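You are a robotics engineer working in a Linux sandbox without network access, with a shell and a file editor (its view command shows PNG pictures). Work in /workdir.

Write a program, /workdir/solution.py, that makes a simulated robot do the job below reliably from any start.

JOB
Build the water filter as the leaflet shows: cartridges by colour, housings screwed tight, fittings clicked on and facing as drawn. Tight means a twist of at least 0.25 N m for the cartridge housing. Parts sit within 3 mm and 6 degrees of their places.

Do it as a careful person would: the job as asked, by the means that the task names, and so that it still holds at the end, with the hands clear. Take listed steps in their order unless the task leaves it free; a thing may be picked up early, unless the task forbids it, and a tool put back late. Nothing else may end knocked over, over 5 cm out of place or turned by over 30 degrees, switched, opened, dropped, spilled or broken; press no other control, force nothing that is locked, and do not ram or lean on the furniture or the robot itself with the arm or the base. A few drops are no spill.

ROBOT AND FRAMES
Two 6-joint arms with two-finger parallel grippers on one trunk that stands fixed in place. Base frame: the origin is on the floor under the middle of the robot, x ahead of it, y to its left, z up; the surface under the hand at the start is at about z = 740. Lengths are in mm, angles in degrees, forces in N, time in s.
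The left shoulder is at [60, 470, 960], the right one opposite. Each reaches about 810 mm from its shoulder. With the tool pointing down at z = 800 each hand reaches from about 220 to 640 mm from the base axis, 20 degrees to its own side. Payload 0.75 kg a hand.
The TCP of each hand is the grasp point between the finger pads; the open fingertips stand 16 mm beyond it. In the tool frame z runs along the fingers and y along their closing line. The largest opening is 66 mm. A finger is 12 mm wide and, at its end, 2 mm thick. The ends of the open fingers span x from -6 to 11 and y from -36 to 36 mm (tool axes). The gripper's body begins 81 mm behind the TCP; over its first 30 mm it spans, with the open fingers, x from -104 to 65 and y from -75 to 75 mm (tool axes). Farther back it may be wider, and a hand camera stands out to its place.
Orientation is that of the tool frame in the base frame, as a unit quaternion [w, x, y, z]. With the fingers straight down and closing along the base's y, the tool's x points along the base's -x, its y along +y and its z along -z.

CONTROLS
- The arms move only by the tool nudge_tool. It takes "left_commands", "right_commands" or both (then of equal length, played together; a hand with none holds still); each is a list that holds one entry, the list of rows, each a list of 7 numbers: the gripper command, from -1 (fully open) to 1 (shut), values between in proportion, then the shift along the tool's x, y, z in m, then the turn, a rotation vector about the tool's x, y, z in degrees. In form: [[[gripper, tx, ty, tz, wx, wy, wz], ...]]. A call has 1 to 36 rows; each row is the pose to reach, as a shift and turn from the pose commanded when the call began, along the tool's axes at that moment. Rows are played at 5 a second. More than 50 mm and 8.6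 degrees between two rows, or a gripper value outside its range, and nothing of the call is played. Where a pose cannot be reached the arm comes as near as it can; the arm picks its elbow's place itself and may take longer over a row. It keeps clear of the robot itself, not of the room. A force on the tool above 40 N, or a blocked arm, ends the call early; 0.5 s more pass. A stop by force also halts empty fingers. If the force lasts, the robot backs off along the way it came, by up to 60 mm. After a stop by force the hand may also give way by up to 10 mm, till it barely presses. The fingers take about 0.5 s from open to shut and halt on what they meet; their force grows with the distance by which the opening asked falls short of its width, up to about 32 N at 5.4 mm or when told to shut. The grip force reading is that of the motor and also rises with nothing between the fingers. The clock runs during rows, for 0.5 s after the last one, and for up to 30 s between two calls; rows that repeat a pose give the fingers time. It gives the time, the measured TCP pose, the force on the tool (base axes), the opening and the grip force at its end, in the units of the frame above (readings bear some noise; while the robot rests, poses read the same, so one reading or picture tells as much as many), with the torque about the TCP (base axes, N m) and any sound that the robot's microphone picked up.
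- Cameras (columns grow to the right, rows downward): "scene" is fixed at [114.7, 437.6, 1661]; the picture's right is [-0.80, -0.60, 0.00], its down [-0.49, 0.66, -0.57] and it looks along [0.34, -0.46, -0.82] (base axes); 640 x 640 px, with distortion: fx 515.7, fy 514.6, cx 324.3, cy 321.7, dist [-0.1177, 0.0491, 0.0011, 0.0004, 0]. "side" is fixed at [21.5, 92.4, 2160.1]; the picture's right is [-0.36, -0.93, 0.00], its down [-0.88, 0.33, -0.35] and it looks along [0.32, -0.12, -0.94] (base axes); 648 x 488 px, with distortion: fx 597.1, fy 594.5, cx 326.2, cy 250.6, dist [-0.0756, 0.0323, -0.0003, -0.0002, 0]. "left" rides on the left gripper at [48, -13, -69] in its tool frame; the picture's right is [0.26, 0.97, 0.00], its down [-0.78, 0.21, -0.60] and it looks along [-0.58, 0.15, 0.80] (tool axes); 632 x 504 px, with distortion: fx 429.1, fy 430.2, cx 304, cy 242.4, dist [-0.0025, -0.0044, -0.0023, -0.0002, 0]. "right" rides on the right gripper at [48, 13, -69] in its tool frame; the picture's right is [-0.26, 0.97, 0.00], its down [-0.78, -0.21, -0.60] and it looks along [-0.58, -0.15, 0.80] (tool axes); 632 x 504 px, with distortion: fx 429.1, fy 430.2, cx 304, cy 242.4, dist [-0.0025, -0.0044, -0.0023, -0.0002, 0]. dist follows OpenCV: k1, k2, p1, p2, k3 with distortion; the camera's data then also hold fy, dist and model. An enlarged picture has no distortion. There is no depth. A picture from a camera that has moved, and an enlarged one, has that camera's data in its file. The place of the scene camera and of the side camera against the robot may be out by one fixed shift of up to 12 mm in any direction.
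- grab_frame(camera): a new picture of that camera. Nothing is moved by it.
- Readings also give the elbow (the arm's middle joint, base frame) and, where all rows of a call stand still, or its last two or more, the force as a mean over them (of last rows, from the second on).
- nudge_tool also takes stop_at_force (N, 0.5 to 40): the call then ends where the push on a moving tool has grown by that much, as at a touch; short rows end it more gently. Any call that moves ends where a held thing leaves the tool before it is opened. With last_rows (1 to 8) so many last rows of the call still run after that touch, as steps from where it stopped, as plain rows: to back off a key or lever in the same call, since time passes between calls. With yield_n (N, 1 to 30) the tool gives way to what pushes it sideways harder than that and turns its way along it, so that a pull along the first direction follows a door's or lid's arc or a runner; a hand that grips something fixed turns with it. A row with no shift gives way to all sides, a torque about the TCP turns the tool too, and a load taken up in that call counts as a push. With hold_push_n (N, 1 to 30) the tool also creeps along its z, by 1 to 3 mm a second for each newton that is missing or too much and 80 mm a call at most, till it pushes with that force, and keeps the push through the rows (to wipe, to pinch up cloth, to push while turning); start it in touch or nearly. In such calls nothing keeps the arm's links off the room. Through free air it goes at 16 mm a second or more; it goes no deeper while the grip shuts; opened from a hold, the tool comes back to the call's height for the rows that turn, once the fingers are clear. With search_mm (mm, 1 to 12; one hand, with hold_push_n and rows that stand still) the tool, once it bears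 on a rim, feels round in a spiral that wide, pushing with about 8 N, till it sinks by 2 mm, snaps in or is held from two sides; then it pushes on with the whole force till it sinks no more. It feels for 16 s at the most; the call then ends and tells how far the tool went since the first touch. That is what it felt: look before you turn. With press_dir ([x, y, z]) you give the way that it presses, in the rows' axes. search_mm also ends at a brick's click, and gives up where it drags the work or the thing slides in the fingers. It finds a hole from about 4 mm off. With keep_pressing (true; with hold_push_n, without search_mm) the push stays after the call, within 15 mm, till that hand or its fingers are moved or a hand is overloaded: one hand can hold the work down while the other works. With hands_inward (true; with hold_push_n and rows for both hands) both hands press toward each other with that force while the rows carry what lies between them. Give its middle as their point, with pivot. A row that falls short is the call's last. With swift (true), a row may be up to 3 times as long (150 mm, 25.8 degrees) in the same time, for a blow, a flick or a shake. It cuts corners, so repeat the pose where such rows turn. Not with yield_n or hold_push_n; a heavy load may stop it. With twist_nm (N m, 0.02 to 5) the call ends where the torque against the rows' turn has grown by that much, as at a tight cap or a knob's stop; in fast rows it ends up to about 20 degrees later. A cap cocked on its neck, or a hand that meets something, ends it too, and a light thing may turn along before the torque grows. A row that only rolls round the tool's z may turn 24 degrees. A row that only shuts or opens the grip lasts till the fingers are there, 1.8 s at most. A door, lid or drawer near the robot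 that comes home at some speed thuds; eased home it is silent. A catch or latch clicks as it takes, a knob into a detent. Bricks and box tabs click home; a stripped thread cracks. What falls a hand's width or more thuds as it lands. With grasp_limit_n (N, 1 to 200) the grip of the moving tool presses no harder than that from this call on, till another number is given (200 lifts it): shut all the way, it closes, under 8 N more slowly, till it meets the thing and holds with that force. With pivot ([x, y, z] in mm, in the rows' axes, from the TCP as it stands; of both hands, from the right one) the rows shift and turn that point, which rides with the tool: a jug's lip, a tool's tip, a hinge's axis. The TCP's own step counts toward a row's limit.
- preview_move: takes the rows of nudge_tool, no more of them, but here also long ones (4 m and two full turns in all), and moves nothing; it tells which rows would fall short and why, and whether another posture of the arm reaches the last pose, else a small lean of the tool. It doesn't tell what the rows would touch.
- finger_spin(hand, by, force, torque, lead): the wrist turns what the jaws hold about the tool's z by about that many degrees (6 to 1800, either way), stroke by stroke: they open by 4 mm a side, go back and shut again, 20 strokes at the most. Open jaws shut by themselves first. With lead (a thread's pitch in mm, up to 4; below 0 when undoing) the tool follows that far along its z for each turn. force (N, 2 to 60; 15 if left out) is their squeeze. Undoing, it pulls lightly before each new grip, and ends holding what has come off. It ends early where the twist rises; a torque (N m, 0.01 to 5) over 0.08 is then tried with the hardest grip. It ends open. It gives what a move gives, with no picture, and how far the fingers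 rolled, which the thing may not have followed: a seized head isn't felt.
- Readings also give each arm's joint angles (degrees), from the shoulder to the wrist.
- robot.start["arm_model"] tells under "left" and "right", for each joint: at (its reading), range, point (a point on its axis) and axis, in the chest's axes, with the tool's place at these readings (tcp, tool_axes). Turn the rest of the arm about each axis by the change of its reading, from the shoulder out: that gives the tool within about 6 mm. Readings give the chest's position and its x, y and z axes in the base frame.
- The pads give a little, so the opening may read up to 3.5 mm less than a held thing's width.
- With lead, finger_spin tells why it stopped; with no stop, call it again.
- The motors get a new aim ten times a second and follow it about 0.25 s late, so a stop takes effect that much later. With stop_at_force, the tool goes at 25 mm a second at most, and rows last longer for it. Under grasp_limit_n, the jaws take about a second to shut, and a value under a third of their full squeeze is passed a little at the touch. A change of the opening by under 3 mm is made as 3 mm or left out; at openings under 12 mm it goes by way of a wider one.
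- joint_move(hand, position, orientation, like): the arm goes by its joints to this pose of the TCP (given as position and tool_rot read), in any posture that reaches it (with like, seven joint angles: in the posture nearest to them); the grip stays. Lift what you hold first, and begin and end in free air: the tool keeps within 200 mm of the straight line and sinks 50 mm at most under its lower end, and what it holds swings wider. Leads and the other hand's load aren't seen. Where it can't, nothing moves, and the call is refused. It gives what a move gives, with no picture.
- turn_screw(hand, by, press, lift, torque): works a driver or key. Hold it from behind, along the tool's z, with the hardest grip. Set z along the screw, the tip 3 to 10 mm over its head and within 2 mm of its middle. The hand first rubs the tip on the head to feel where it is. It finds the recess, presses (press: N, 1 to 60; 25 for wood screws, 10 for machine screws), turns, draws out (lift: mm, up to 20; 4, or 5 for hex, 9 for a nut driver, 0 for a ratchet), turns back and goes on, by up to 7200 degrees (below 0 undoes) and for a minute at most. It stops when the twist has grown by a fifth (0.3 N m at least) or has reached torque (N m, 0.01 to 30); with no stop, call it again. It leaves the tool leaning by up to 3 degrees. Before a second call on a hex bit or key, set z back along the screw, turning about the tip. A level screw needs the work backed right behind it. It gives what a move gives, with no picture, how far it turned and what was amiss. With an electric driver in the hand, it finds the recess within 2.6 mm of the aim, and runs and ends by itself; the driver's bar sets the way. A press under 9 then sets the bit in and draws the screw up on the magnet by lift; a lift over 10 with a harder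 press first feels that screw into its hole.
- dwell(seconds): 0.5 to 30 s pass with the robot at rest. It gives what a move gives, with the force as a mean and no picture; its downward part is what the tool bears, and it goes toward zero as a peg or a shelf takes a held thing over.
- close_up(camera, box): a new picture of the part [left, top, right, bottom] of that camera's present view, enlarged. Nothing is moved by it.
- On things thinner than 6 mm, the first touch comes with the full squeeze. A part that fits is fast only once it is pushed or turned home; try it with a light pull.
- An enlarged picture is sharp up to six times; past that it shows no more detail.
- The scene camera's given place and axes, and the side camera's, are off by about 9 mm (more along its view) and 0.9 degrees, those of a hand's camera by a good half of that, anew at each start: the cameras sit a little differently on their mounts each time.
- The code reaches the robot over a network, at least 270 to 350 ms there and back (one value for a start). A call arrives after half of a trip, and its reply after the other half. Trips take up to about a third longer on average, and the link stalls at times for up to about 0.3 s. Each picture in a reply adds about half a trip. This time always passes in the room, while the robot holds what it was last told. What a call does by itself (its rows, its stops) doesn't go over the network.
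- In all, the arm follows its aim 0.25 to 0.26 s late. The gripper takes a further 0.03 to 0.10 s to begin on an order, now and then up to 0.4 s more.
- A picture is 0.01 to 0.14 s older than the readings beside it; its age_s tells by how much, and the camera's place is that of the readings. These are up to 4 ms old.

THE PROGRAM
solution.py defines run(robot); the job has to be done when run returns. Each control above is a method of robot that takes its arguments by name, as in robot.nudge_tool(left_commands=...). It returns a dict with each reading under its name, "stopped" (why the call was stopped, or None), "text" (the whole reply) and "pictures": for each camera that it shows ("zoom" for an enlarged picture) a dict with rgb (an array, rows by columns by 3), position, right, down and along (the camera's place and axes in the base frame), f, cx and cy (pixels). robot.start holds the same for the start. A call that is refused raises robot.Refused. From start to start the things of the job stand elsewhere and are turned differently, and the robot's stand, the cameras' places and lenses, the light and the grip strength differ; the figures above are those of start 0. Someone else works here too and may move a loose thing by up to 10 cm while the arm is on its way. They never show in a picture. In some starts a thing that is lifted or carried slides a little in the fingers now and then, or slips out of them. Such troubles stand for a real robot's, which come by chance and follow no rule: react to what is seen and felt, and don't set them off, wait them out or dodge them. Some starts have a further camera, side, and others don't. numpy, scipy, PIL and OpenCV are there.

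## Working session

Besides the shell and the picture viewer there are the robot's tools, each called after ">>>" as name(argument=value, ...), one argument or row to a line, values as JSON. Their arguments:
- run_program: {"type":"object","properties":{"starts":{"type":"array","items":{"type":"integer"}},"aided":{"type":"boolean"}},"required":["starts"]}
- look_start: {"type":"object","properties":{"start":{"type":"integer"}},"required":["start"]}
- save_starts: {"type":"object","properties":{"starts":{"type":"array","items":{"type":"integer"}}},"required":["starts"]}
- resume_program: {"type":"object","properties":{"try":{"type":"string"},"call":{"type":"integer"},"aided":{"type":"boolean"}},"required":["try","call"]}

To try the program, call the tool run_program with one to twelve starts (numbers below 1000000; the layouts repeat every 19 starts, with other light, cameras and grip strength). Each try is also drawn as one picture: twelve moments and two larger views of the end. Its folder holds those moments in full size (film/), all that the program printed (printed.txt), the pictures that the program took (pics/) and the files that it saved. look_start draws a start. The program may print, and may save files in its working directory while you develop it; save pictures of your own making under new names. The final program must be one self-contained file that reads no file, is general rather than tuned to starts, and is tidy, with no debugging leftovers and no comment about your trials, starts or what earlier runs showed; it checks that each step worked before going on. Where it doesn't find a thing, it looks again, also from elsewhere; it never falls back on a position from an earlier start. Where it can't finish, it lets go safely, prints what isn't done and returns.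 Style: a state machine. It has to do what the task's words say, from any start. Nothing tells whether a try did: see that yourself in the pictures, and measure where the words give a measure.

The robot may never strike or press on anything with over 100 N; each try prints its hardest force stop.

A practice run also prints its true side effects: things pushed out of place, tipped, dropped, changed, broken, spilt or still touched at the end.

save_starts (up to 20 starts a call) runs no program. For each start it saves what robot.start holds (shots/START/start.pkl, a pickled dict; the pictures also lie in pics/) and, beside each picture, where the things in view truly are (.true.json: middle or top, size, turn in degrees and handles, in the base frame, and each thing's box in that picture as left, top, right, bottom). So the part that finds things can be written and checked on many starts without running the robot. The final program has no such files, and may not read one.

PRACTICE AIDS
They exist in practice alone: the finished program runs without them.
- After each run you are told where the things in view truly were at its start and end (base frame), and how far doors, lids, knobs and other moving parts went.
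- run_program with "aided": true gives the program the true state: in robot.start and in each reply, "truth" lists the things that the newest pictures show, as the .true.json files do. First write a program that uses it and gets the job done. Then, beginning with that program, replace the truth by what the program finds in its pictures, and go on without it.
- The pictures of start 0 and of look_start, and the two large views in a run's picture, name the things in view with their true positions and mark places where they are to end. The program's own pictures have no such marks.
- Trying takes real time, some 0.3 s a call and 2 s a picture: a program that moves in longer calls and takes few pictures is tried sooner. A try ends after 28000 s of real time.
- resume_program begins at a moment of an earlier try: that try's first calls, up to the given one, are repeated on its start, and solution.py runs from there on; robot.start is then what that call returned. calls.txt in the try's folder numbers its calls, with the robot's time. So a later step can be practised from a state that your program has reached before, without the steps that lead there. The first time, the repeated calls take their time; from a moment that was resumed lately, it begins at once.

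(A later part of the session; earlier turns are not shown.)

```bash
cd /workdir; cat src/b_shapes.py src/c_parts.py
```

```text
# ---------------------------------------------------------------- colours

# A tint is log(red / green), log(blue / green) and log brightness, all against the wood of the table.
# A colour is a band between two tints: its ends, its half width and its range of brightness.
WOOD = np.array([0.21, -0.33, 4.9])
TINTS = {
    "any": (0, 0, 0, 0.1, 9, -9, 9),
    "dark": (0, 0, 0, 0.1, 9, -9, -0.5),
    "red": (0.5, 0.22, 1.6, 0.25, 0.27, -9, 9),
    "green": (-0.48, -0.02, -0.6, -0.5, 0.22, -9, 9),
    "blue": (-0.4, 0.55, -1.0, 1.0, 0.19, -9, 9),
    "yellow": (-0.15, -0.42, 0.05, -1.3, 0.17, -0.7, 9),
    "brass": (0.0, -0.3, 0.15, -1.0, 0.17, -9, 9),
    "orange": (0.25, -0.35, 0.45, -1.0, 0.17, -9, 9),
    "cream": (-0.13, 0.02, -0.12, 0.15, 0.08, -0.6, 9),
    "white": (-0.23, 0.33, -0.15, 0.22, 0.1, 0.1, 9),
    "grey": (-0.23, 0.33, -0.16, 0.25, 0.1, -1.3, 0.25),
    "black": (-0.23, 0.33, -0.1, 0.2, 0.13, -9, -0.5),
    "glass": (-0.12, 0.18, -0.5, 0.6, 0.1, -1.2, 0.3),
    "chrome": (-0.22, 0.32, -0.1, 0.15, 0.08, -1.3, 9),
}
COLOURS = list(TINTS)
BANDS = np.array(list(TINTS.values()), np.float32)


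def tint(rgb):
    red, green, blue = np.moveaxis(np.log(rgb + np.float32(6)), -1, 0)
    return np.stack([red - green, blue - green, (red + green + blue) / 3], -1)


def likeness(tints, colour):
    """How well tints match a colour, given by its number: from 0 to 1."""
    u0, v0, u1, v1, width, low, high = np.moveaxis(BANDS[colour], -1, 0)
    u, v, level = tints[..., 0] - u0, tints[..., 1] - v0, tints[..., 2]
    du, dv = u1 - u0, v1 - v0
    t = np.clip((u * du + v * dv) / (du * du + dv * dv), 0, 1)
    off = ((u - t * du) ** 2 + (v - t * dv) ** 2) / width ** 2
    return np.clip(np.minimum(level - low, high - level) * 4 + 0.5, 0, 1) / (1 + off ** 3)


# ---------------------------------------------------------------- shapes

class Cylinder:
    """A solid or hollow cylinder along the z of its frame."""

    def __init__(self, frame, radius, low, high, bore=0.0):
        self.into = inverse(frame @ pose(Z * (low + high) / 2))
        self.radius, self.half, self.bore = radius, (high - low) / 2, bore

    def distance(self, points):
        p = apply(self.into, points)
        a, b = np.hypot(p[..., 0], p[..., 1]) - self.radius, abs(p[..., 2]) - self.half
        return np.hypot(np.maximum(a, 0), np.maximum(b, 0)) + np.minimum(np.maximum(a, b), 0)

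    def hides(self, points, eye, grow):
        p = apply(self.into, points)
        d = apply(self.into, eye) - p + 1e-7
        a, b = dot(d[:, :2], d[:, :2]), dot(p[:, :2], d[:, :2])
        square = b * b - a * (dot(p[:, :2], p[:, :2]) - (self.radius + grow) ** 2)
        root = np.sqrt(np.maximum(square, 0))
        ends = (np.array([[-1], [1]]) * (self.half + grow) - p[:, 2]) / d[:, 2]
        enter = np.maximum(np.maximum((-b - root) / a, ends.min(0)), 0)
        leave = np.minimum(np.minimum((-b + root) / a, ends.max(0)), 1)
        hit = (square > 0) & (enter < leave)
        if self.bore:
            widest = np.maximum(*(norm(p[:, :2] + d[:, :2] * t[:, None]) for t in (enter, leave)))
            hit &= widest > self.bore - grow
        return hit

    def surface(self, spacing, depth=0.0):
        count = max(6, int(2 * np.pi * self.radius / spacing))
        ring = about(2, np.arange(count) * 360 / count)[..., 0] * (self.radius - depth)
        half = max(self.half - depth / 2, 0)
        points = [ring + Z * z for z in np.linspace(-half, half, int(2 * half / spacing) + 2)]
        if not self.bore:
            points += [ring[::2] * 0.55 + Z * z for z in (-half, half)]
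        return apply(inverse(self.into), np.vstack(points))


class Hull:
    """The convex hull of some corners."""

    def __init__(self, corners):
        self.corners = np.array(corners, float)
        self.planes = np.unique(ConvexHull(self.corners).equations.round(5), axis=0)

    @classmethod
    def box(cls, xs, ys, zs):
        return cls([(x, y, z) for x in xs for y in ys for z in zs])

    def distance(self, points):
        return (points @ self.planes[:, :3].T + self.planes[:, 3]).max(-1)

    def hides(self, points, eye, grow):
        height = points @ self.planes[:, :3].T + self.planes[:, 3] - grow
        rate = (eye - points) @ self.planes[:, :3].T + 1e-7
        enter = np.where(rate < 0, -height / rate, 0).max(1)
        leave = np.where(rate > 0, -height / rate, 1).min(1)
        return np.maximum(enter, 0) < np.minimum(leave, 1)

    def surface(self, spacing):
        points = []
        for i, a in enumerate(self.corners):
            for b in self.corners[:i]:
                points.append(np.linspace(a, b, int(norm(a - b) / spacing) + 2))
        points = np.vstack(points)
        points = points[self.distance(points) > -0.5]
        order = np.argsort(norm(points[:, None] - self.corners).min(1), kind="stable")
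        first = np.unique(np.floor(points[order] / spacing), axis=0, return_index=True)[1]
        return points[order][first]


class Shape:
    """A rigid thing: edges and coloured marks by which it is seen, and solids that hide and collide."""

    def __init__(self, spacing=3.0, solids=()):
        self.spacing = spacing
        self.solids, self._rims, self._limbs, self._marks = list(solids), [], [], []

    def _count(self, length, least):
        return max(least, int(length / self.spacing))

    def mark(self, points, colour):
        """Points on or just under the surface that show a colour."""
        self._marks.append(np.c_[points, np.full(len(points), COLOURS.index(colour))])
        return self

    def rim(self, points, along, faces, outward, colour, crease, convex=True):
        """Edge points between two faces; a crease shows even where it is no outline."""
        columns = [points, along, *faces, outward, [COLOURS.index(colour), crease, convex]]
        self._rims.append(np.stack([np.broadcast_to(c, points.shape) for c in columns], 1))

    def limb(self, a, b, radii, colour, least=1, facing=np.zeros(3)):
        """The two outlines of a cone from a to b, where they face the given way."""
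        length = norm(b - a)
        count = self._count(length, least)
        t = (np.arange(count)[:, None] + 0.5) / count
        slope = (radii[0] - radii[1]) / np.hypot(length, radii[0] - radii[1])
        for side in (1, -1):
            data = np.hstack([radii[0] + t * (radii[1] - radii[0]), t * 0 + slope, t * 0 + side])
            columns = [a + t * (b - a), unit(b - a), facing, data, [COLOURS.index(colour)] * 3]
            self._limbs.append(np.stack([np.broadcast_to(c, data.shape) for c in columns], 1))

    def lathe(self, profile, colour, frame=np.eye(4), creases=(), bore=0.0):
        """A turned body; the profile is (radius, height) from below, round the outside, to above."""
        profile = np.array(profile, float)
        steps = np.diff(profile, axis=0)
        normals = unit(np.c_[steps[:, 1], -steps[:, 0]])
        axis = frame[:3, 2]
        for i, (radius, height) in enumerate(profile[1:-1], 1):
            count = self._count(2 * np.pi * round(radius), 14)
            out = about(2, 5 + np.arange(count) * 360 / count)[..., 0] @ frame[:3, :3].T
            faces = [out * n[0] + axis * n[1] for n in normals[i - 1:i + 1]]
            convex = steps[i - 1, 0] * steps[i, 1] > steps[i - 1, 1] * steps[i, 0]
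            self.rim(apply(frame, Z * height) + out * radius, np.cross(axis, out), faces,
                     faces[0] + faces[1], colour, i in creases, convex)
        for a, b in zip(profile, profile[1:]):
            if b[1] - a[1] > 1.6:
                self.limb(apply(frame, Z * a[1]), apply(frame, Z * b[1]), (a[0], b[0]), colour)
                self.solids.append(Cylinder(frame, (a[0] + b[0]) / 2, a[1], b[1], bore))
                self.mark(self.solids[-1].surface(self.spacing * 2, 2.8), colour)
        return self

    def tube(self, path, radius, colour):
        path = np.array(path, float)
        for a, b in zip(path, path[1:]):
            self.limb(a, b, (radius, radius), colour)
            self.solids.append(Cylinder(pose(a, align(Z, b - a)), radius, 0, norm(b - a)))
            self.mark(np.linspace(a, b, int(norm(b - a) / 1.5)), colour)
        return self

    def patch(self, corners, colour):
        """A flat marking, its corners anticlockwise."""
        corners = np.array(corners, float)
        up = unit(np.cross(corners[1] - corners[0], corners[2] - corners[1]))
        for a, b in zip(corners, np.roll(corners, -1, 0)):
            count = self._count(norm(b - a), 3)
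            points = a + (np.arange(count)[:, None] + 1) / (count + 1) * (b - a)
            self.rim(points, unit(b - a), (up, up), np.cross(unit(b - a), up), colour, True)
            self.mark(0.7 * points + 0.3 * corners.mean(0), colour)
        return self

    def block(self, xs, ys, zs, colour):
        """A box with the four edges of its top."""
        corners = np.array([(xs[i], ys[j], zs[1]) for i, j in ((0, 0), (1, 0), (1, 1), (0, 1))], float)
        for a, b in zip(corners, np.roll(corners, -1, 0)):
            out = np.cross(unit(b - a), Z)
            points = np.linspace(a, b, self._count(norm(b - a), 3) + 2)[1:-1]
            self.rim(points, unit(b - a), (Z, out), Z + out, colour, True)
        self.solids.append(Hull.box(xs, ys, zs))
        return self

    def finish(self):
        self.rims = np.concatenate(self._rims or [np.zeros((0, 6, 3))]).transpose(1, 0, 2)
        self.limbs = np.concatenate(self._limbs or [np.zeros((0, 5, 3))]).transpose(1, 0, 2)
        self.marks = np.concatenate(self._marks or [np.zeros((0, 4))])
        self.cloud = np.vstack([solid.surface(9.0) for solid in self.solids])
        self.centre = (self.cloud.min(0) + self.cloud.max(0)) / 2
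        self.size = norm(self.cloud - self.centre).max()
        return self

    def distance(self, points):
        return np.min([solid.distance(points) for solid in self.solids], 0)

    def hides(self, points, eye, grow):
        return np.any([solid.hides(points, eye, grow) for solid in self.solids], 0)

    def edges(self, eye):
        """All edge samples: place, tangent, outward, colour, and whether the eye sees them."""
        points, along, first, second, outward, flags = self.rims
        front = [dot(eye - points, face) > 0 for face in (first, second)]
        shown = ((front[0] != front[1]) & (flags[:, 2] > 0)) | (front[0] & front[1] & (flags[:, 1] > 0))
        middle, axis, facing, data, colour = self.limbs
        radius, slope, side = data.T[..., None]
        level = dot(eye - middle, axis)[:, None]
        toward = eye - middle - axis * level
        flat = np.sqrt(1 - slope ** 2)
        cosine = (radius - slope * level / flat) / (norm(toward)[:, None] + 1e-9)
        sine = np.sqrt(np.maximum(1 - cosine ** 2, 0))
        out = unit(toward) * cosine + np.cross(axis, unit(toward)) * sine * side
        points = np.vstack([points, middle + out * radius])
        shown = np.r_[shown, (sine[:, 0] > 0) & (dot(out, facing) >= 0)]
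        shown[shown] = ~self.hides(points[shown], eye, -0.4)
        return (points, np.vstack([along, axis * flat - out * slope]),
                np.vstack([outward, out * flat + axis * slope]),
                np.r_[flags[:, 0], colour[:, 0]].astype(int), shown)


# ---------------------------------------------------------------- the kit

DECK = 30.0
STATIONS = {"sediment": -84.0, "carbon": 0.0, "resin": 84.0}
WRAPS = {"sediment": "cream", "carbon": "black", "resin": "orange"}
INLET, GAUGE_PIN, TAP_PIN, CAP_PIN = (-152, 30), (-152, -30), (152, 30), (152, -30)


def pin(radius, low, high, bevel=0.8):
    return [(0, low), (radius, low), (radius, high - bevel), (radius - bevel, high), (0, high)]


def base_shape():
    shape = Shape(4.0)
    for name, x in STATIONS.items():
        shape.lathe(pin(21.2, 0, 14.6), "grey", pose([x, 0, DECK]))
        shape.lathe(pin(6.27, 14.6, 30.8, 1.2), "grey", pose([x, 0, DECK]))
        shape.patch([(x + a, b, DECK + 0.2) for a, b in ((-20.1, -50), (20.1, -50), (20.1, -35.8), (-20.1, -35.8))],
                    WRAPS[name])
    shape.lathe(pin(6.8, 0, 15.8), "brass", pose([*GAUGE_PIN, DECK]))
    shape.lathe(pin(10.35, 0, 14.8)[:-1] + [(6.15, 14.8), (6.15, 10)], "grey", pose([*INLET, DECK]), [4])
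    for place in (TAP_PIN, CAP_PIN):
        shape.lathe(pin(6.8, 0, 23.8), "grey", pose([*place, DECK]))
    for out, half, length in ((X, 179.6, 48), (-X, 179.6, 48), (Y, 57.6, 170), (-Y, 57.6, 170)):
        middle, along = out * (half - 5.3) + Z * (DECK - 5.3), np.cross(Z, out) * length
        shape.limb(middle - along, middle + along, (5.3, 5.3), "white", facing=out + Z * 0.8)
    shape.mark([(x, y, DECK) for x in range(-170, 171, 20) for y in (-29, 30, 46) if abs(x) < 135 or y > 40], "white")
    shape.solids.append(Hull([(x * (180 - cut), y * (58 - cut), z) for x in (1, -1) for y in (1, -1)
                              for cut, z in ((0.5, 0), (0.5, DECK - 5.5), (5.5, DECK))]))
    return shape.finish()


def cartridge_shape(colour):
    return (Shape().lathe([(6.8, 4), (6.8, 0), (17.4, 0), (18, 0.6), (18, 4.7), (0, 4.7)], "white", creases=[1])
            .lathe([(17.9, 4.7), (17.9, 80.1)], colour)
            .lathe([(0, 80.1), (18, 80.1), (18, 84.2), (17.4, 84.8), (6.8, 84.8), (6.8, 81)], "white", creases=[4])
            .finish())


def housing_shape():
    return (Shape(4.0).lathe([(21.6, 3), (21.6, 0), (26.9, 0), (27.7, 0.8), (27.7, 14), (0, 14)], "blue", creases=[1])
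            .lathe([(25.2, 14), (25.2, 91.3)], "glass")
            .lathe([(0, 91.3), (27.5, 91.3), (27.5, 109.2), (16, 112), (0, 113.2)], "blue").finish())


def gauge_shape():
    return (Shape(2.5).lathe([(7.3, 3), (7.3, 0), (12.5, 0), (13, 0.5), (13, 17.6), (11.3, 17.6), (6.1, 27.5)],
                             "brass", creases=[1])
            .lathe([(0, -8), (20.9, -8), (20.9, 6.2), (19, 8.1), (0, 8.1)], "black", pose([0, 0, 45], about(0, -90)))
            .finish())


def elbow_shape():
    nozzle = pose([0, 0, 33.8], about(1, -90))
    return (Shape(2.0).lathe([(10.9, 3), (10.9, 0), (15, 0), (15.5, 0.5), (15.5, 37.9), (10.9, 43.9), (0, 43.9)],
                             "grey", creases=[1])
            .lathe([(8, 13), (8, 28), (0, 28)], "grey", nozzle)
            .lathe([(6.8, 28), (6.8, 31.8), (0, 31.8)], "blue", nozzle).finish())


def faucet_shape():
    path = [(0, 32.6), (0, 92), (1.1, 103.1), (4.8, 111.2), (15, 119.5), (25, 123.4), (42.2, 123.8), (54, 122.2),
            (62.3, 114.8), (65.3, 107.6), (65.5, 96.9), (65.5, 83.7)]
    return (Shape().lathe([(7.2, 3), (7.2, 0), (15.5, 0), (16, 0.5), (16, 28.1), (5.4, 32.6)], "chrome", creases=[1])
            .tube([(x, 0, z) for x, z in path], 5.4, "chrome")
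            .lathe([(5.4, -1), (5.4, 0), (0, 0)], "chrome", pose([65.5, 0, 83.7], about(0, 180))).finish())


def leaflet_shape():
    card = [(0, 210, 0), (0, -210, 0), (150, -210, 268), (150, 210, 268)]
    shape = Shape(12.0).patch(card, "white")
    shape.solids.append(Hull(card + [(193, y, 0) for y in (210, -210)]))
    return shape.finish()


def rack_shape():
    shape = Shape(5.0).block((-70, 70), (-105, 105), (0, 16), "any")
    for y in (-75, -25, 25, 75):
        shape.lathe([(9, 16.1), (6.7, 16.1), (6.7, 14)], "any", pose([-45, y, 0]), [1])
        shape.mark([(-45, y, 16)], "dark")
    for y in (-68, 0, 68):
        shape.mark(about(2, np.arange(0, 360, 45))[..., 0] * 25 + [22.5, y, 27], "red")
    shape.solids.append(Hull.box((12, 33), (-102, 102), (16, 24)))
    return shape.finish()


SHAPES = {
    "leaflet": leaflet_shape(),
    "rack": rack_shape(),
    "base": base_shape(),
    **{name: cartridge_shape(colour) for name, colour in WRAPS.items()},
    "housing": housing_shape(),
    "gauge": gauge_shape(),
    "elbow": elbow_shape(),
    "faucet": faucet_shape(),
    "seal": Shape().lathe([(21.9, 1), (21.9, 0), (27.7, 0), (27.7, 4.6), (21.9, 4.6), (21.9, 0), (23, 0)],
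                          "red", bore=21.9).finish(),
    "plug": Shape(2.0).lathe([(0, 0), (5.6, 0), (6.2, 0.6), (6.2, 9.8), (11.4, 9.8), (11.4, 18.9), (10.4, 19.9),
                              (0, 19.9)], "green").finish(),
    "strainer": Shape(2.0).lathe([(0, 0), (5.2, 0), (5.8, 0.6), (5.8, 13.3)], "any")
    .lathe([(0, 13.3), (9.8, 13.3), (9.8, 21.4), (9.3, 21.9), (4.8, 21.9), (4.8, 17)], "yellow", creases=[4]).finish(),
    "cap": Shape(2.5).lathe([(7.3, 3), (7.3, 0), (14.5, 0), (14.5, 21.3), (11, 24.8), (0, 24.8)],
                            "blue", creases=[1]).finish(),
    "collar": Shape(2.5).lathe([(7.3, 4), (7.3, 0), (17.8, 0), (17.8, 9), (7.3, 9), (7.3, 5)],
                               "chrome", creases=[1, 2, 3, 4], bore=7.3).finish(),
    "stand": Shape().lathe([(0, 0), (35, 0), (35, 10.4), (6.7, 10.4), (6.7, 24.7), (0, 24.7)],
                           "chrome", creases=[2]).finish(),
}

ROUND = {*STATIONS, "housing", "seal", "plug", "strainer", "cap", "collar", "stand"}
COUNTS = {"seal": 3, "plug": 3, "housing": 3, "collar": 2}


def resting(kind, tilt=0.0, roll=0.0, height=0.0):
    """The pose, over the origin, of a thing that rests tipped so far on a top of that height."""
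    T = pose(R=about(1, tilt) @ about(2, roll))
    low = apply(T, SHAPES[kind].cloud)[:, 2].min()
    return shifted(T, np.r_[-apply(T, SHAPES[kind].centre)[:2], height - low])


# The ways in which a thing can rest: upright first, then as (tilt, roll).
TIPPED = {
    **{name: [(90, 0)] for name in STATIONS},
    "housing": [(90, 0), (180, 0)],
    "plug": [(62, 0), (180, 0)],
    "strainer": [(72, 0), (180, 0)],
    "cap": [(90, 0), (180, 0)],
    "gauge": [(96.2, 90), (96.2, -90)],
    "elbow": [(90, 105.8), (90, -105.8), (180, 0)],
    "faucet": [(95.9, 90), (95.9, -90)],
}
RESTS = {kind: [resting(kind, *way) for way in [(0, 0), *TIPPED.get(kind, [])]] for kind in SHAPES}

OPEN = 66.0
TIP = np.array([3.0, 0, 16])
FINGER = np.array([(x, y, z) for z, xs, ys in (
    (16.3, (-1, 8), (0, 2)), (-30, (-17, 21), (4,)), (-30, (-9, 13), (25,)), (-47, (-24, 28), (5.5,)),
    (-47, (-20, 24), (28.5,)), (-73, (-24, 28), (8, 28.5))) for x in xs for y in ys])


@lru_cache(None)
def fingers_shape(width):
    return Shape(solids=[Hull((FINGER + Y * width / 2) * [1, sign, 1]) for sign in (1, -1)]).finish()


@lru_cache(None)
def hand_shape(hand, width):
    side = 13 if hand == "right" else -13
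    return Shape(solids=fingers_shape(width).solids + [
        Hull.box((-25, 24), (-76, 76), (-100, -73)),
        Hull.box((40, 66), (side - 13, side + 13), (-95, -68)),
        Hull.box((-40, 55), (-24, 24), (-135, -95)),
        Hull.box((-104, -40), (-26, 26), (-140, -95)),
        Cylinder(np.eye(4), 38, -220, -135)]).finish()
```

```bash
cd /workdir; cat src/d_vision.py src/e_search.py
```

```text
# ---------------------------------------------------------------- vision

class View:
    """A picture with the pose of its camera."""

    def __init__(self, picture):
        self.rgb = np.ascontiguousarray(picture["rgb"], np.uint8)
        self.size = np.array(self.rgb.shape[1::-1])
        self.focal = np.array([picture["f"], picture.get("fy", picture["f"])], float)
        self.middle = np.array([picture["cx"], picture["cy"]], float)
        self.lens = np.array(picture.get("dist", np.zeros(5)), float)
        u, _, v = np.linalg.svd(np.array([picture["right"], picture["down"], picture["along"]]).T)
        self.given = pose(picture["position"], u @ v)
        self.pose = self.given
        self.screens = []
        tints = tint(self.rgb[::8, ::8]).reshape(-1, 3)
        self.wood = WOOD
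        for width in (0.14, 0.08, 0.08):
            near = (norm(tints[:, :2] - self.wood[:2]) < width) & (tints[:, 2] > 4)
            self.wood = np.median(tints[near], 0) if near.mean() > 0.05 else self.wood
        self.wood = self.wood.astype(np.float32)

    @property
    def eye(self):
        return self.pose[:3, 3]

    def pixels(self, points):
        q = (points - self.eye) @ self.pose[:3, :3]
        x = q[..., :2] / np.maximum(q[..., 2:], 1e-2)
        if self.lens.any():
            k1, k2, p1, p2, k3 = self.lens
            r, a, b = np.minimum(dot(x, x), 2), x[..., 0], x[..., 1]
            x = x * (1 + r * (k1 + r * (k2 + r * k3)))[..., None] + np.stack(
                [2 * p1 * a * b + p2 * (r + 2 * a * a), p1 * (r + 2 * b * b) + 2 * p2 * a * b], -1)
        return x * self.focal + self.middle

    def rays(self, pixels):
        x = (np.asarray(pixels, float) - self.middle) / self.focal
        x = cv2.undistortPoints(x.reshape(-1, 1, 2), np.eye(3), self.lens)[:, 0]
        return np.c_[x, np.ones(len(x))] @ self.pose[:3, :3].T

    def on_level(self, pixels, height):
        rays = self.rays(pixels)
        return self.eye + rays * (height - self.eye[2]) / np.minimum(rays[:, 2:], -1e-3)

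    def scale(self, point):
        """Pixels for each mm at a point."""
        return self.focal[0] / max((point - self.eye) @ self.pose[:3, 2], 10)

    def inside(self, pixels, border=4):
        return ((pixels >= border) & (pixels < self.size - 1 - border)).all(-1)

    def hidden(self, points, others, grow=1.0):
        """Which points lie behind the other things, given as (shape, pose)."""
        hidden = np.zeros(len(points), bool)
        rays = unit(points - self.eye)
        for shape, T in [*others, *self.screens]:
            centre = apply(T, shape.centre) - self.eye
            near = ~hidden & (norm(np.cross(rays, centre)) < shape.size + 3)
            if near.any():
                into = inverse(T)
                start = points[near] - rays[near] * (grow + 1.5)
                hidden[near] = shape.hides(apply(into, start), apply(into, self.eye), grow)
        return hidden

    def sample(self, pixels):
        pixels = pixels.astype(np.float32)
        return cv2.remap(self.rgb, pixels[..., 0], pixels[..., 1], cv2.INTER_LINEAR,
                         borderMode=cv2.BORDER_REPLICATE).astype(np.float32)

    def likeness(self, rgb, colour):
        return likeness(tint(rgb) - self.wood, colour)


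class Outline:
    """The edge samples of a shape at a pose that a view should show."""

    def __init__(self, view, shape, T, others=()):
        points, along, outward, colours, shown = shape.edges(apply(inverse(T), view.eye))
        index = np.flatnonzero(shown)
        self.whole = max(len(index), 1)
        points = apply(T, points[index])
        pixels = view.pixels(points)
        keep = view.inside(pixels)
        keep[keep] = ~view.hidden(points[keep], others)
        self.index = index[keep]
        self.points, self.pixels, self.colours = points[keep], pixels[keep], colours[self.index]
        along, outward = (view.pixels(self.points + 0.05 * v[self.index] @ T[:3, :3].T) - self.pixels
                          for v in (along, outward))
        normals = unit(np.c_[along[:, 1], -along[:, 0]])
        self.normals = normals * np.where(dot(outward, normals) < 0, -1, 1)[:, None]
        self.view = view

    def __len__(self):
        return len(self.index)

    def measure(self, reach, depth):
        """Offset along each normal to the likeliest edge within reach, its contrast, and how well
        the colour fits at that depth within it."""
        steps = np.arange(-reach - depth, reach + 3, dtype=float)
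        line = self.pixels[:, None] + self.normals[:, None] * steps[:, None]
        along = self.normals[:, None, ::-1] * [1.5, -1.5]
        profile = sum(self.view.sample(line + k * along) for k in (-1, 0, 1)) / 3
        colour = self.view.likeness(profile[:, :2 * reach + 1], self.colours[:, None])
        profile, steps = profile[:, depth - 2:], steps[depth:-2]
        slope = norm(profile[:, 2:] - profile[:, :-2]) * 160 / (profile[:, 1:-1].mean(2) + 40)
        before, here, after = slope[:, :-2], slope[:, 1:-1], slope[:, 2:]
        peaks = here * (here >= after) * (here > before)
        best = (np.sqrt(np.minimum(peaks, 60)) * (0.4 + colour) * np.exp(-(steps / reach) ** 2)).argmax(1)
        pick = np.arange(len(best)), best
        bend = np.minimum(before[pick] - 2 * here[pick] + after[pick], -1e-6)
        return steps[best] + np.clip((before[pick] - after[pick]) / (2 * bend), -1, 1), peaks[pick], colour[pick]

    def gradient(self, centre):
        """Pixels along each normal for each mm and degree that the shape moves."""
        base = self.pixels
        shift = np.stack([dot(self.view.pixels(self.points + 0.01 * e) - base, self.normals) / 0.01
                          for e in np.eye(3)], 1)
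        return np.hstack([shift, np.radians(np.cross(self.points - centre, shift))])


class Fit:
    """A fitted pose, the share of edges that agree with it, and its information matrix."""

    def __init__(self, T, quality=0.0, seen=0.0, information=np.zeros((6, 6))):
        self.pose, self.quality, self.seen, self.information = T, quality, seen, information


def fit_pose(views, shape, T, stiffness, others=(), reach=4.0, anchor=None, rounds=8):
    """Moves a shape onto the edges in the views; stiffness ties it to the anchor pose."""
    anchor = T if anchor is None else anchor
    stiffness = np.diag(stiffness) if np.ndim(stiffness) == 1 else stiffness
    fit = Fit(T)
    for share in np.minimum(np.geomspace(1.4, 0.15, rounds), 1):
        centre = apply(T, shape.centre)
        rows, whole = [], 0
        for view in views:
            outline = Outline(view, shape, T, others)
            whole += outline.whole
            if len(outline):
                scale = view.scale(centre)
                span = int(np.clip(reach * share * scale, 3, 30))
                fine = max(1.0, 0.3 * scale)
                tolerances = np.tile([max(span / 4, 0.8 * fine), fine], (len(outline), 1))
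                rows.append(np.c_[outline.gradient(centre), *outline.measure(span, int(2.5 + 0.6 * scale)), tolerances])
        if sum(map(len, rows)) < 10:
            return Fit(T)
        rows = np.vstack(rows)
        J, (offset, contrast, colour, spread, fine) = rows[:, :6], rows[:, 6:].T
        pull = stiffness @ difference(T, anchor, shape.centre)
        step = np.zeros(6)
        for _ in range(4):
            weight = np.minimum(contrast / 20, 1) * (0.3 + 0.7 * colour) / 4 / (spread ** 2 + (offset - J @ step) ** 2)
            information = J.T @ (J * weight[:, None])
            step = np.linalg.solve(information + stiffness + 1e-3 * np.eye(6), J.T @ (weight * offset) + pull)
        T = moved(T, step, centre)
        agree = (abs(offset - J @ step) < 1.2 * fine) & (contrast > 6)
        fit = Fit(T, (agree * (0.4 + 0.6 * colour)).mean(), len(rows) / whole, information)
    return fit


class Evidence:
    """Maps of a view, about a pixel to the mm, of where it has edges of each direction."""

    def __init__(self, view, at):
        self.view = view
        self.zoom = min(1.0, 1.1 / view.scale(at))
        image = cv2.resize(view.rgb.astype(np.float32), None, fx=self.zoom, fy=self.zoom, interpolation=cv2.INTER_AREA)
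        image = cv2.GaussianBlur(image, (0, 0), 0.6)
        self.height, self.width = image.shape[:2]
        gx, gy = (cv2.Sobel(image, cv2.CV_32F, *order) / 4 for order in ((1, 0), (0, 1)))
        xx, xy, yy = dot(gx, gx), dot(gx, gy), dot(gy, gy)
        strength = np.minimum(np.sqrt(xx + yy) * 160 / (image.mean(2) + 40) / 30, 1)
        direction = np.arctan2(2 * xy, xx - yy)
        disc = cv2.getStructuringElement(cv2.MORPH_ELLIPSE, (5, 5))
        maps = [strength * np.maximum(np.cos(direction - k * np.pi / 6), 0) ** 3 for k in range(12)]
        self.edges = np.stack([cv2.dilate(m.astype(np.float32), disc) for m in maps])

    def scores(self, shape, T, shifts, others=()):
        """How well the shape fits at pose T after each of the level shifts."""
        outline = Outline(self.view, shape, T, others)
        if len(outline) < 12:
            return np.zeros(len(shifts))
        pick = np.unique(np.linspace(0, len(outline) - 1, 90).astype(int))
        pixels, normals = outline.pixels[pick], outline.normals[pick]
        rates = np.stack([self.view.pixels(outline.points[pick] + e) - pixels for e in (X, Y)])
        at = ((pixels + np.tensordot(shifts, rates, 1) + 0.5) * self.zoom).astype(int)
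        column, row = np.clip(at[..., 0], 0, self.width - 1), np.clip(at[..., 1], 0, self.height - 1)
        direction = np.round(heading(normals) / 15).astype(int) % 12
        return self.edges[direction, row, column].mean(1)


def grid(reach, spacing):
    steps = np.arange(-round(reach / spacing), round(reach / spacing) + 1) * spacing
    return np.stack(np.meshgrid(steps, steps), -1).reshape(-1, 2).astype(float)


def turned(T, degrees, point=(0, 0, 0)):
    """Pose T turned about the vertical through a point of its body."""
    return moved(T, np.r_[0, 0, 0, 0, 0, degrees], apply(T, point))


def search(view, shape, T, reach, turns=(0,), others=(), count=3):
    """The likeliest poses of a shape, shifted level and turned from T, best first."""
    evidence, shifts = Evidence(view, apply(T, shape.centre)), grid(reach, 2.5)
    poses = [turned(T, degrees, shape.centre) for degrees in turns]
    scores = np.array([evidence.scores(shape, P, shifts, others) for P in poses])
    found = []
    for _ in range(count):
        turn, shift = np.unravel_index(scores.argmax(), scores.shape)
        found.append((scores[turn, shift], shifted(poses[turn], np.r_[shifts[shift], 0])))
        scores[:, norm(shifts - shifts[shift]) < 8] = -1
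    return found


class Overhead:
    """Maps over the table of the colours that some views show at each height."""

    CELL = 4.0

    def __init__(self, views, low=(200, -800), high=(900, 800)):
        self.views, self.low = views, np.array(low, float)
        self.shape = tuple(((np.array(high) - low) / self.CELL).astype(int))
        self.places = np.moveaxis(np.indices(self.shape), 0, -1) * self.CELL + low
        self.tints, self.masks, self.weights, self.maps = [], [], [], {}
        for view in views:
            small = cv2.resize(view.rgb, None, fx=0.5, fy=0.5, interpolation=cv2.INTER_AREA)
            self.tints.append(tint(cv2.undistort(small, self.intrinsics(view), view.lens)) - view.wood)
            mask = np.ones(small.shape[:2], np.float32)
            for shape, T in view.screens:
                for solid in shape.solids:
                    corners = np.clip(view.pixels(apply(T, solid.corners)) / 2, -9999, 9999).astype(np.int32)
                    cv2.fillConvexPoly(mask, cv2.convexHull(corners), 0)
            self.masks.append(cv2.erode(mask, np.ones((5, 5))))
            rays = np.dstack([self.places, np.full(self.shape, TABLE + 20)]) - view.eye
            ahead = dot(unit(rays), view.pose[:3, 2]) > 0.2
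            self.weights.append((ahead * np.minimum(-rays[..., 2] / norm(rays) / 0.8, 1) ** 3).astype(np.float32))

    @staticmethod
    def intrinsics(view):
        (fx, fy), (cx, cy) = view.focal / 2, view.middle / 2 - 0.25
        return np.array([[fx, 0, cx], [0, fy, cy], [0, 0, 1]])

    def level(self, colour, height):
        """The share of the views that show the colour at each place of a level."""
        if (colour, height) not in self.maps:
            if colour not in self.maps:
                self.maps[colour] = [(likeness(tints, colour) * mask * 255).astype(np.uint8)
                                     for tints, mask in zip(self.tints, self.masks)]
            votes, count = 0.0, 0.25
            for view, shown, mask, weight in zip(self.views, self.maps[colour], self.masks, self.weights):
                axes = np.c_[Y * self.CELL, X * self.CELL, np.r_[self.low, height] - view.eye]
                warp = self.intrinsics(view) @ view.pose[:3, :3].T @ axes
                shown, mask = (cv2.warpPerspective(image, warp, self.shape[::-1], flags=cv2.WARP_INVERSE_MAP | 1)
                               for image in (shown, mask))
                votes, count = votes + shown * weight / 255, count + mask * weight
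            self.maps[colour, height] = votes / count
        return self.maps[colour, height]

    def candidates(self, kind, rest, count, free=True, floor=TABLE):
        """The likeliest poses of a thing that rests in a given way, as (score, pose)."""
        points, colours, weights = probes(kind, rest)
        plain = kind in ROUND and abs(RESTS[kind][rest][2, 2]) > 0.99
        yaws = np.arange(0, 360, 360 if plain else np.clip(350 // SHAPES[kind].size, 3, 15))
        pad = int(norm(points[:, :2]).max() / self.CELL) + 2
        keys = list(zip(colours, (np.round((points[:, 2] + floor - TABLE) / 8) * 8 + TABLE)))
        levels = {key: np.pad(self.level(*key), pad) for key in set(keys)}
        scores = np.zeros((len(yaws), *self.shape), np.float32)
        for score, yaw in zip(scores, yaws):
            cells = np.round(points @ about(2, yaw).T / self.CELL).astype(int) + pad
            for (i, j, _), key, weight in zip(cells, keys, weights):
                score += levels[key][i:i + self.shape[0], j:j + self.shape[1]] * weight
        scores *= free
        found, reach = [], int(min(0.6 * SHAPES[kind].size, 40) / self.CELL) + 1
        for _ in range(count):
            turn, i, j = np.unravel_index(scores.argmax(), scores.shape)
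            found.append((scores[turn, i, j],
                          pose(np.r_[self.places[i, j], floor], about(2, yaws[turn])) @ RESTS[kind][rest]))
            scores[abs(wrap(yaws - yaws[turn])) < 70, max(i - reach, 0):i + reach, max(j - reach, 0):j + reach] = 0
        return found


@lru_cache(None)
def probes(kind, rest):
    """Points on a resting thing that should show their colour, and beside it that should not."""
    shape, T = SHAPES[kind], RESTS[kind][rest]
    chance = np.random.default_rng(0)
    marks = shape.marks[shape.marks[:, 3] > 0]
    marks = marks[~shape.hides(marks[:, :3], apply(inverse(T), Z * 1e4), -3.5)]
    shares = {colour: np.sqrt((marks[:, 3] == colour).sum()) for colour in set(marks[:, 3])}
    rows = []
    for colour, share in shares.items():
        share /= sum(shares.values())
        points = apply(T, chance.permutation(marks[marks[:, 3] == colour, :3])[:int(3 + 30 * share)])
        rows += [(*point, colour, share / len(points)) for point in points]
    rows = np.array(rows)
    beside = np.repeat(rows, 24, 0)
    beside[:, :3] += about(2, chance.uniform(0, 360, len(beside)))[..., 0] * chance.uniform(8, 30, (len(beside), 1))
    column = np.stack([np.c_[beside[:, :2], np.full(len(beside), z)] for z in np.linspace(0, rows[:, 2].max(), 12)])
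    gap = shape.distance(apply(inverse(T), column)).min(0)
    beside = chance.permutation(beside[(gap > 5) & (gap < 14)])[:24]
    beside[:, 4] = -0.8 / max(len(beside), 1)
    rows = np.vstack([rows, beside])
    return rows[:, :3], rows[:, 3].astype(int), rows[:, 4].astype(np.float32)
```

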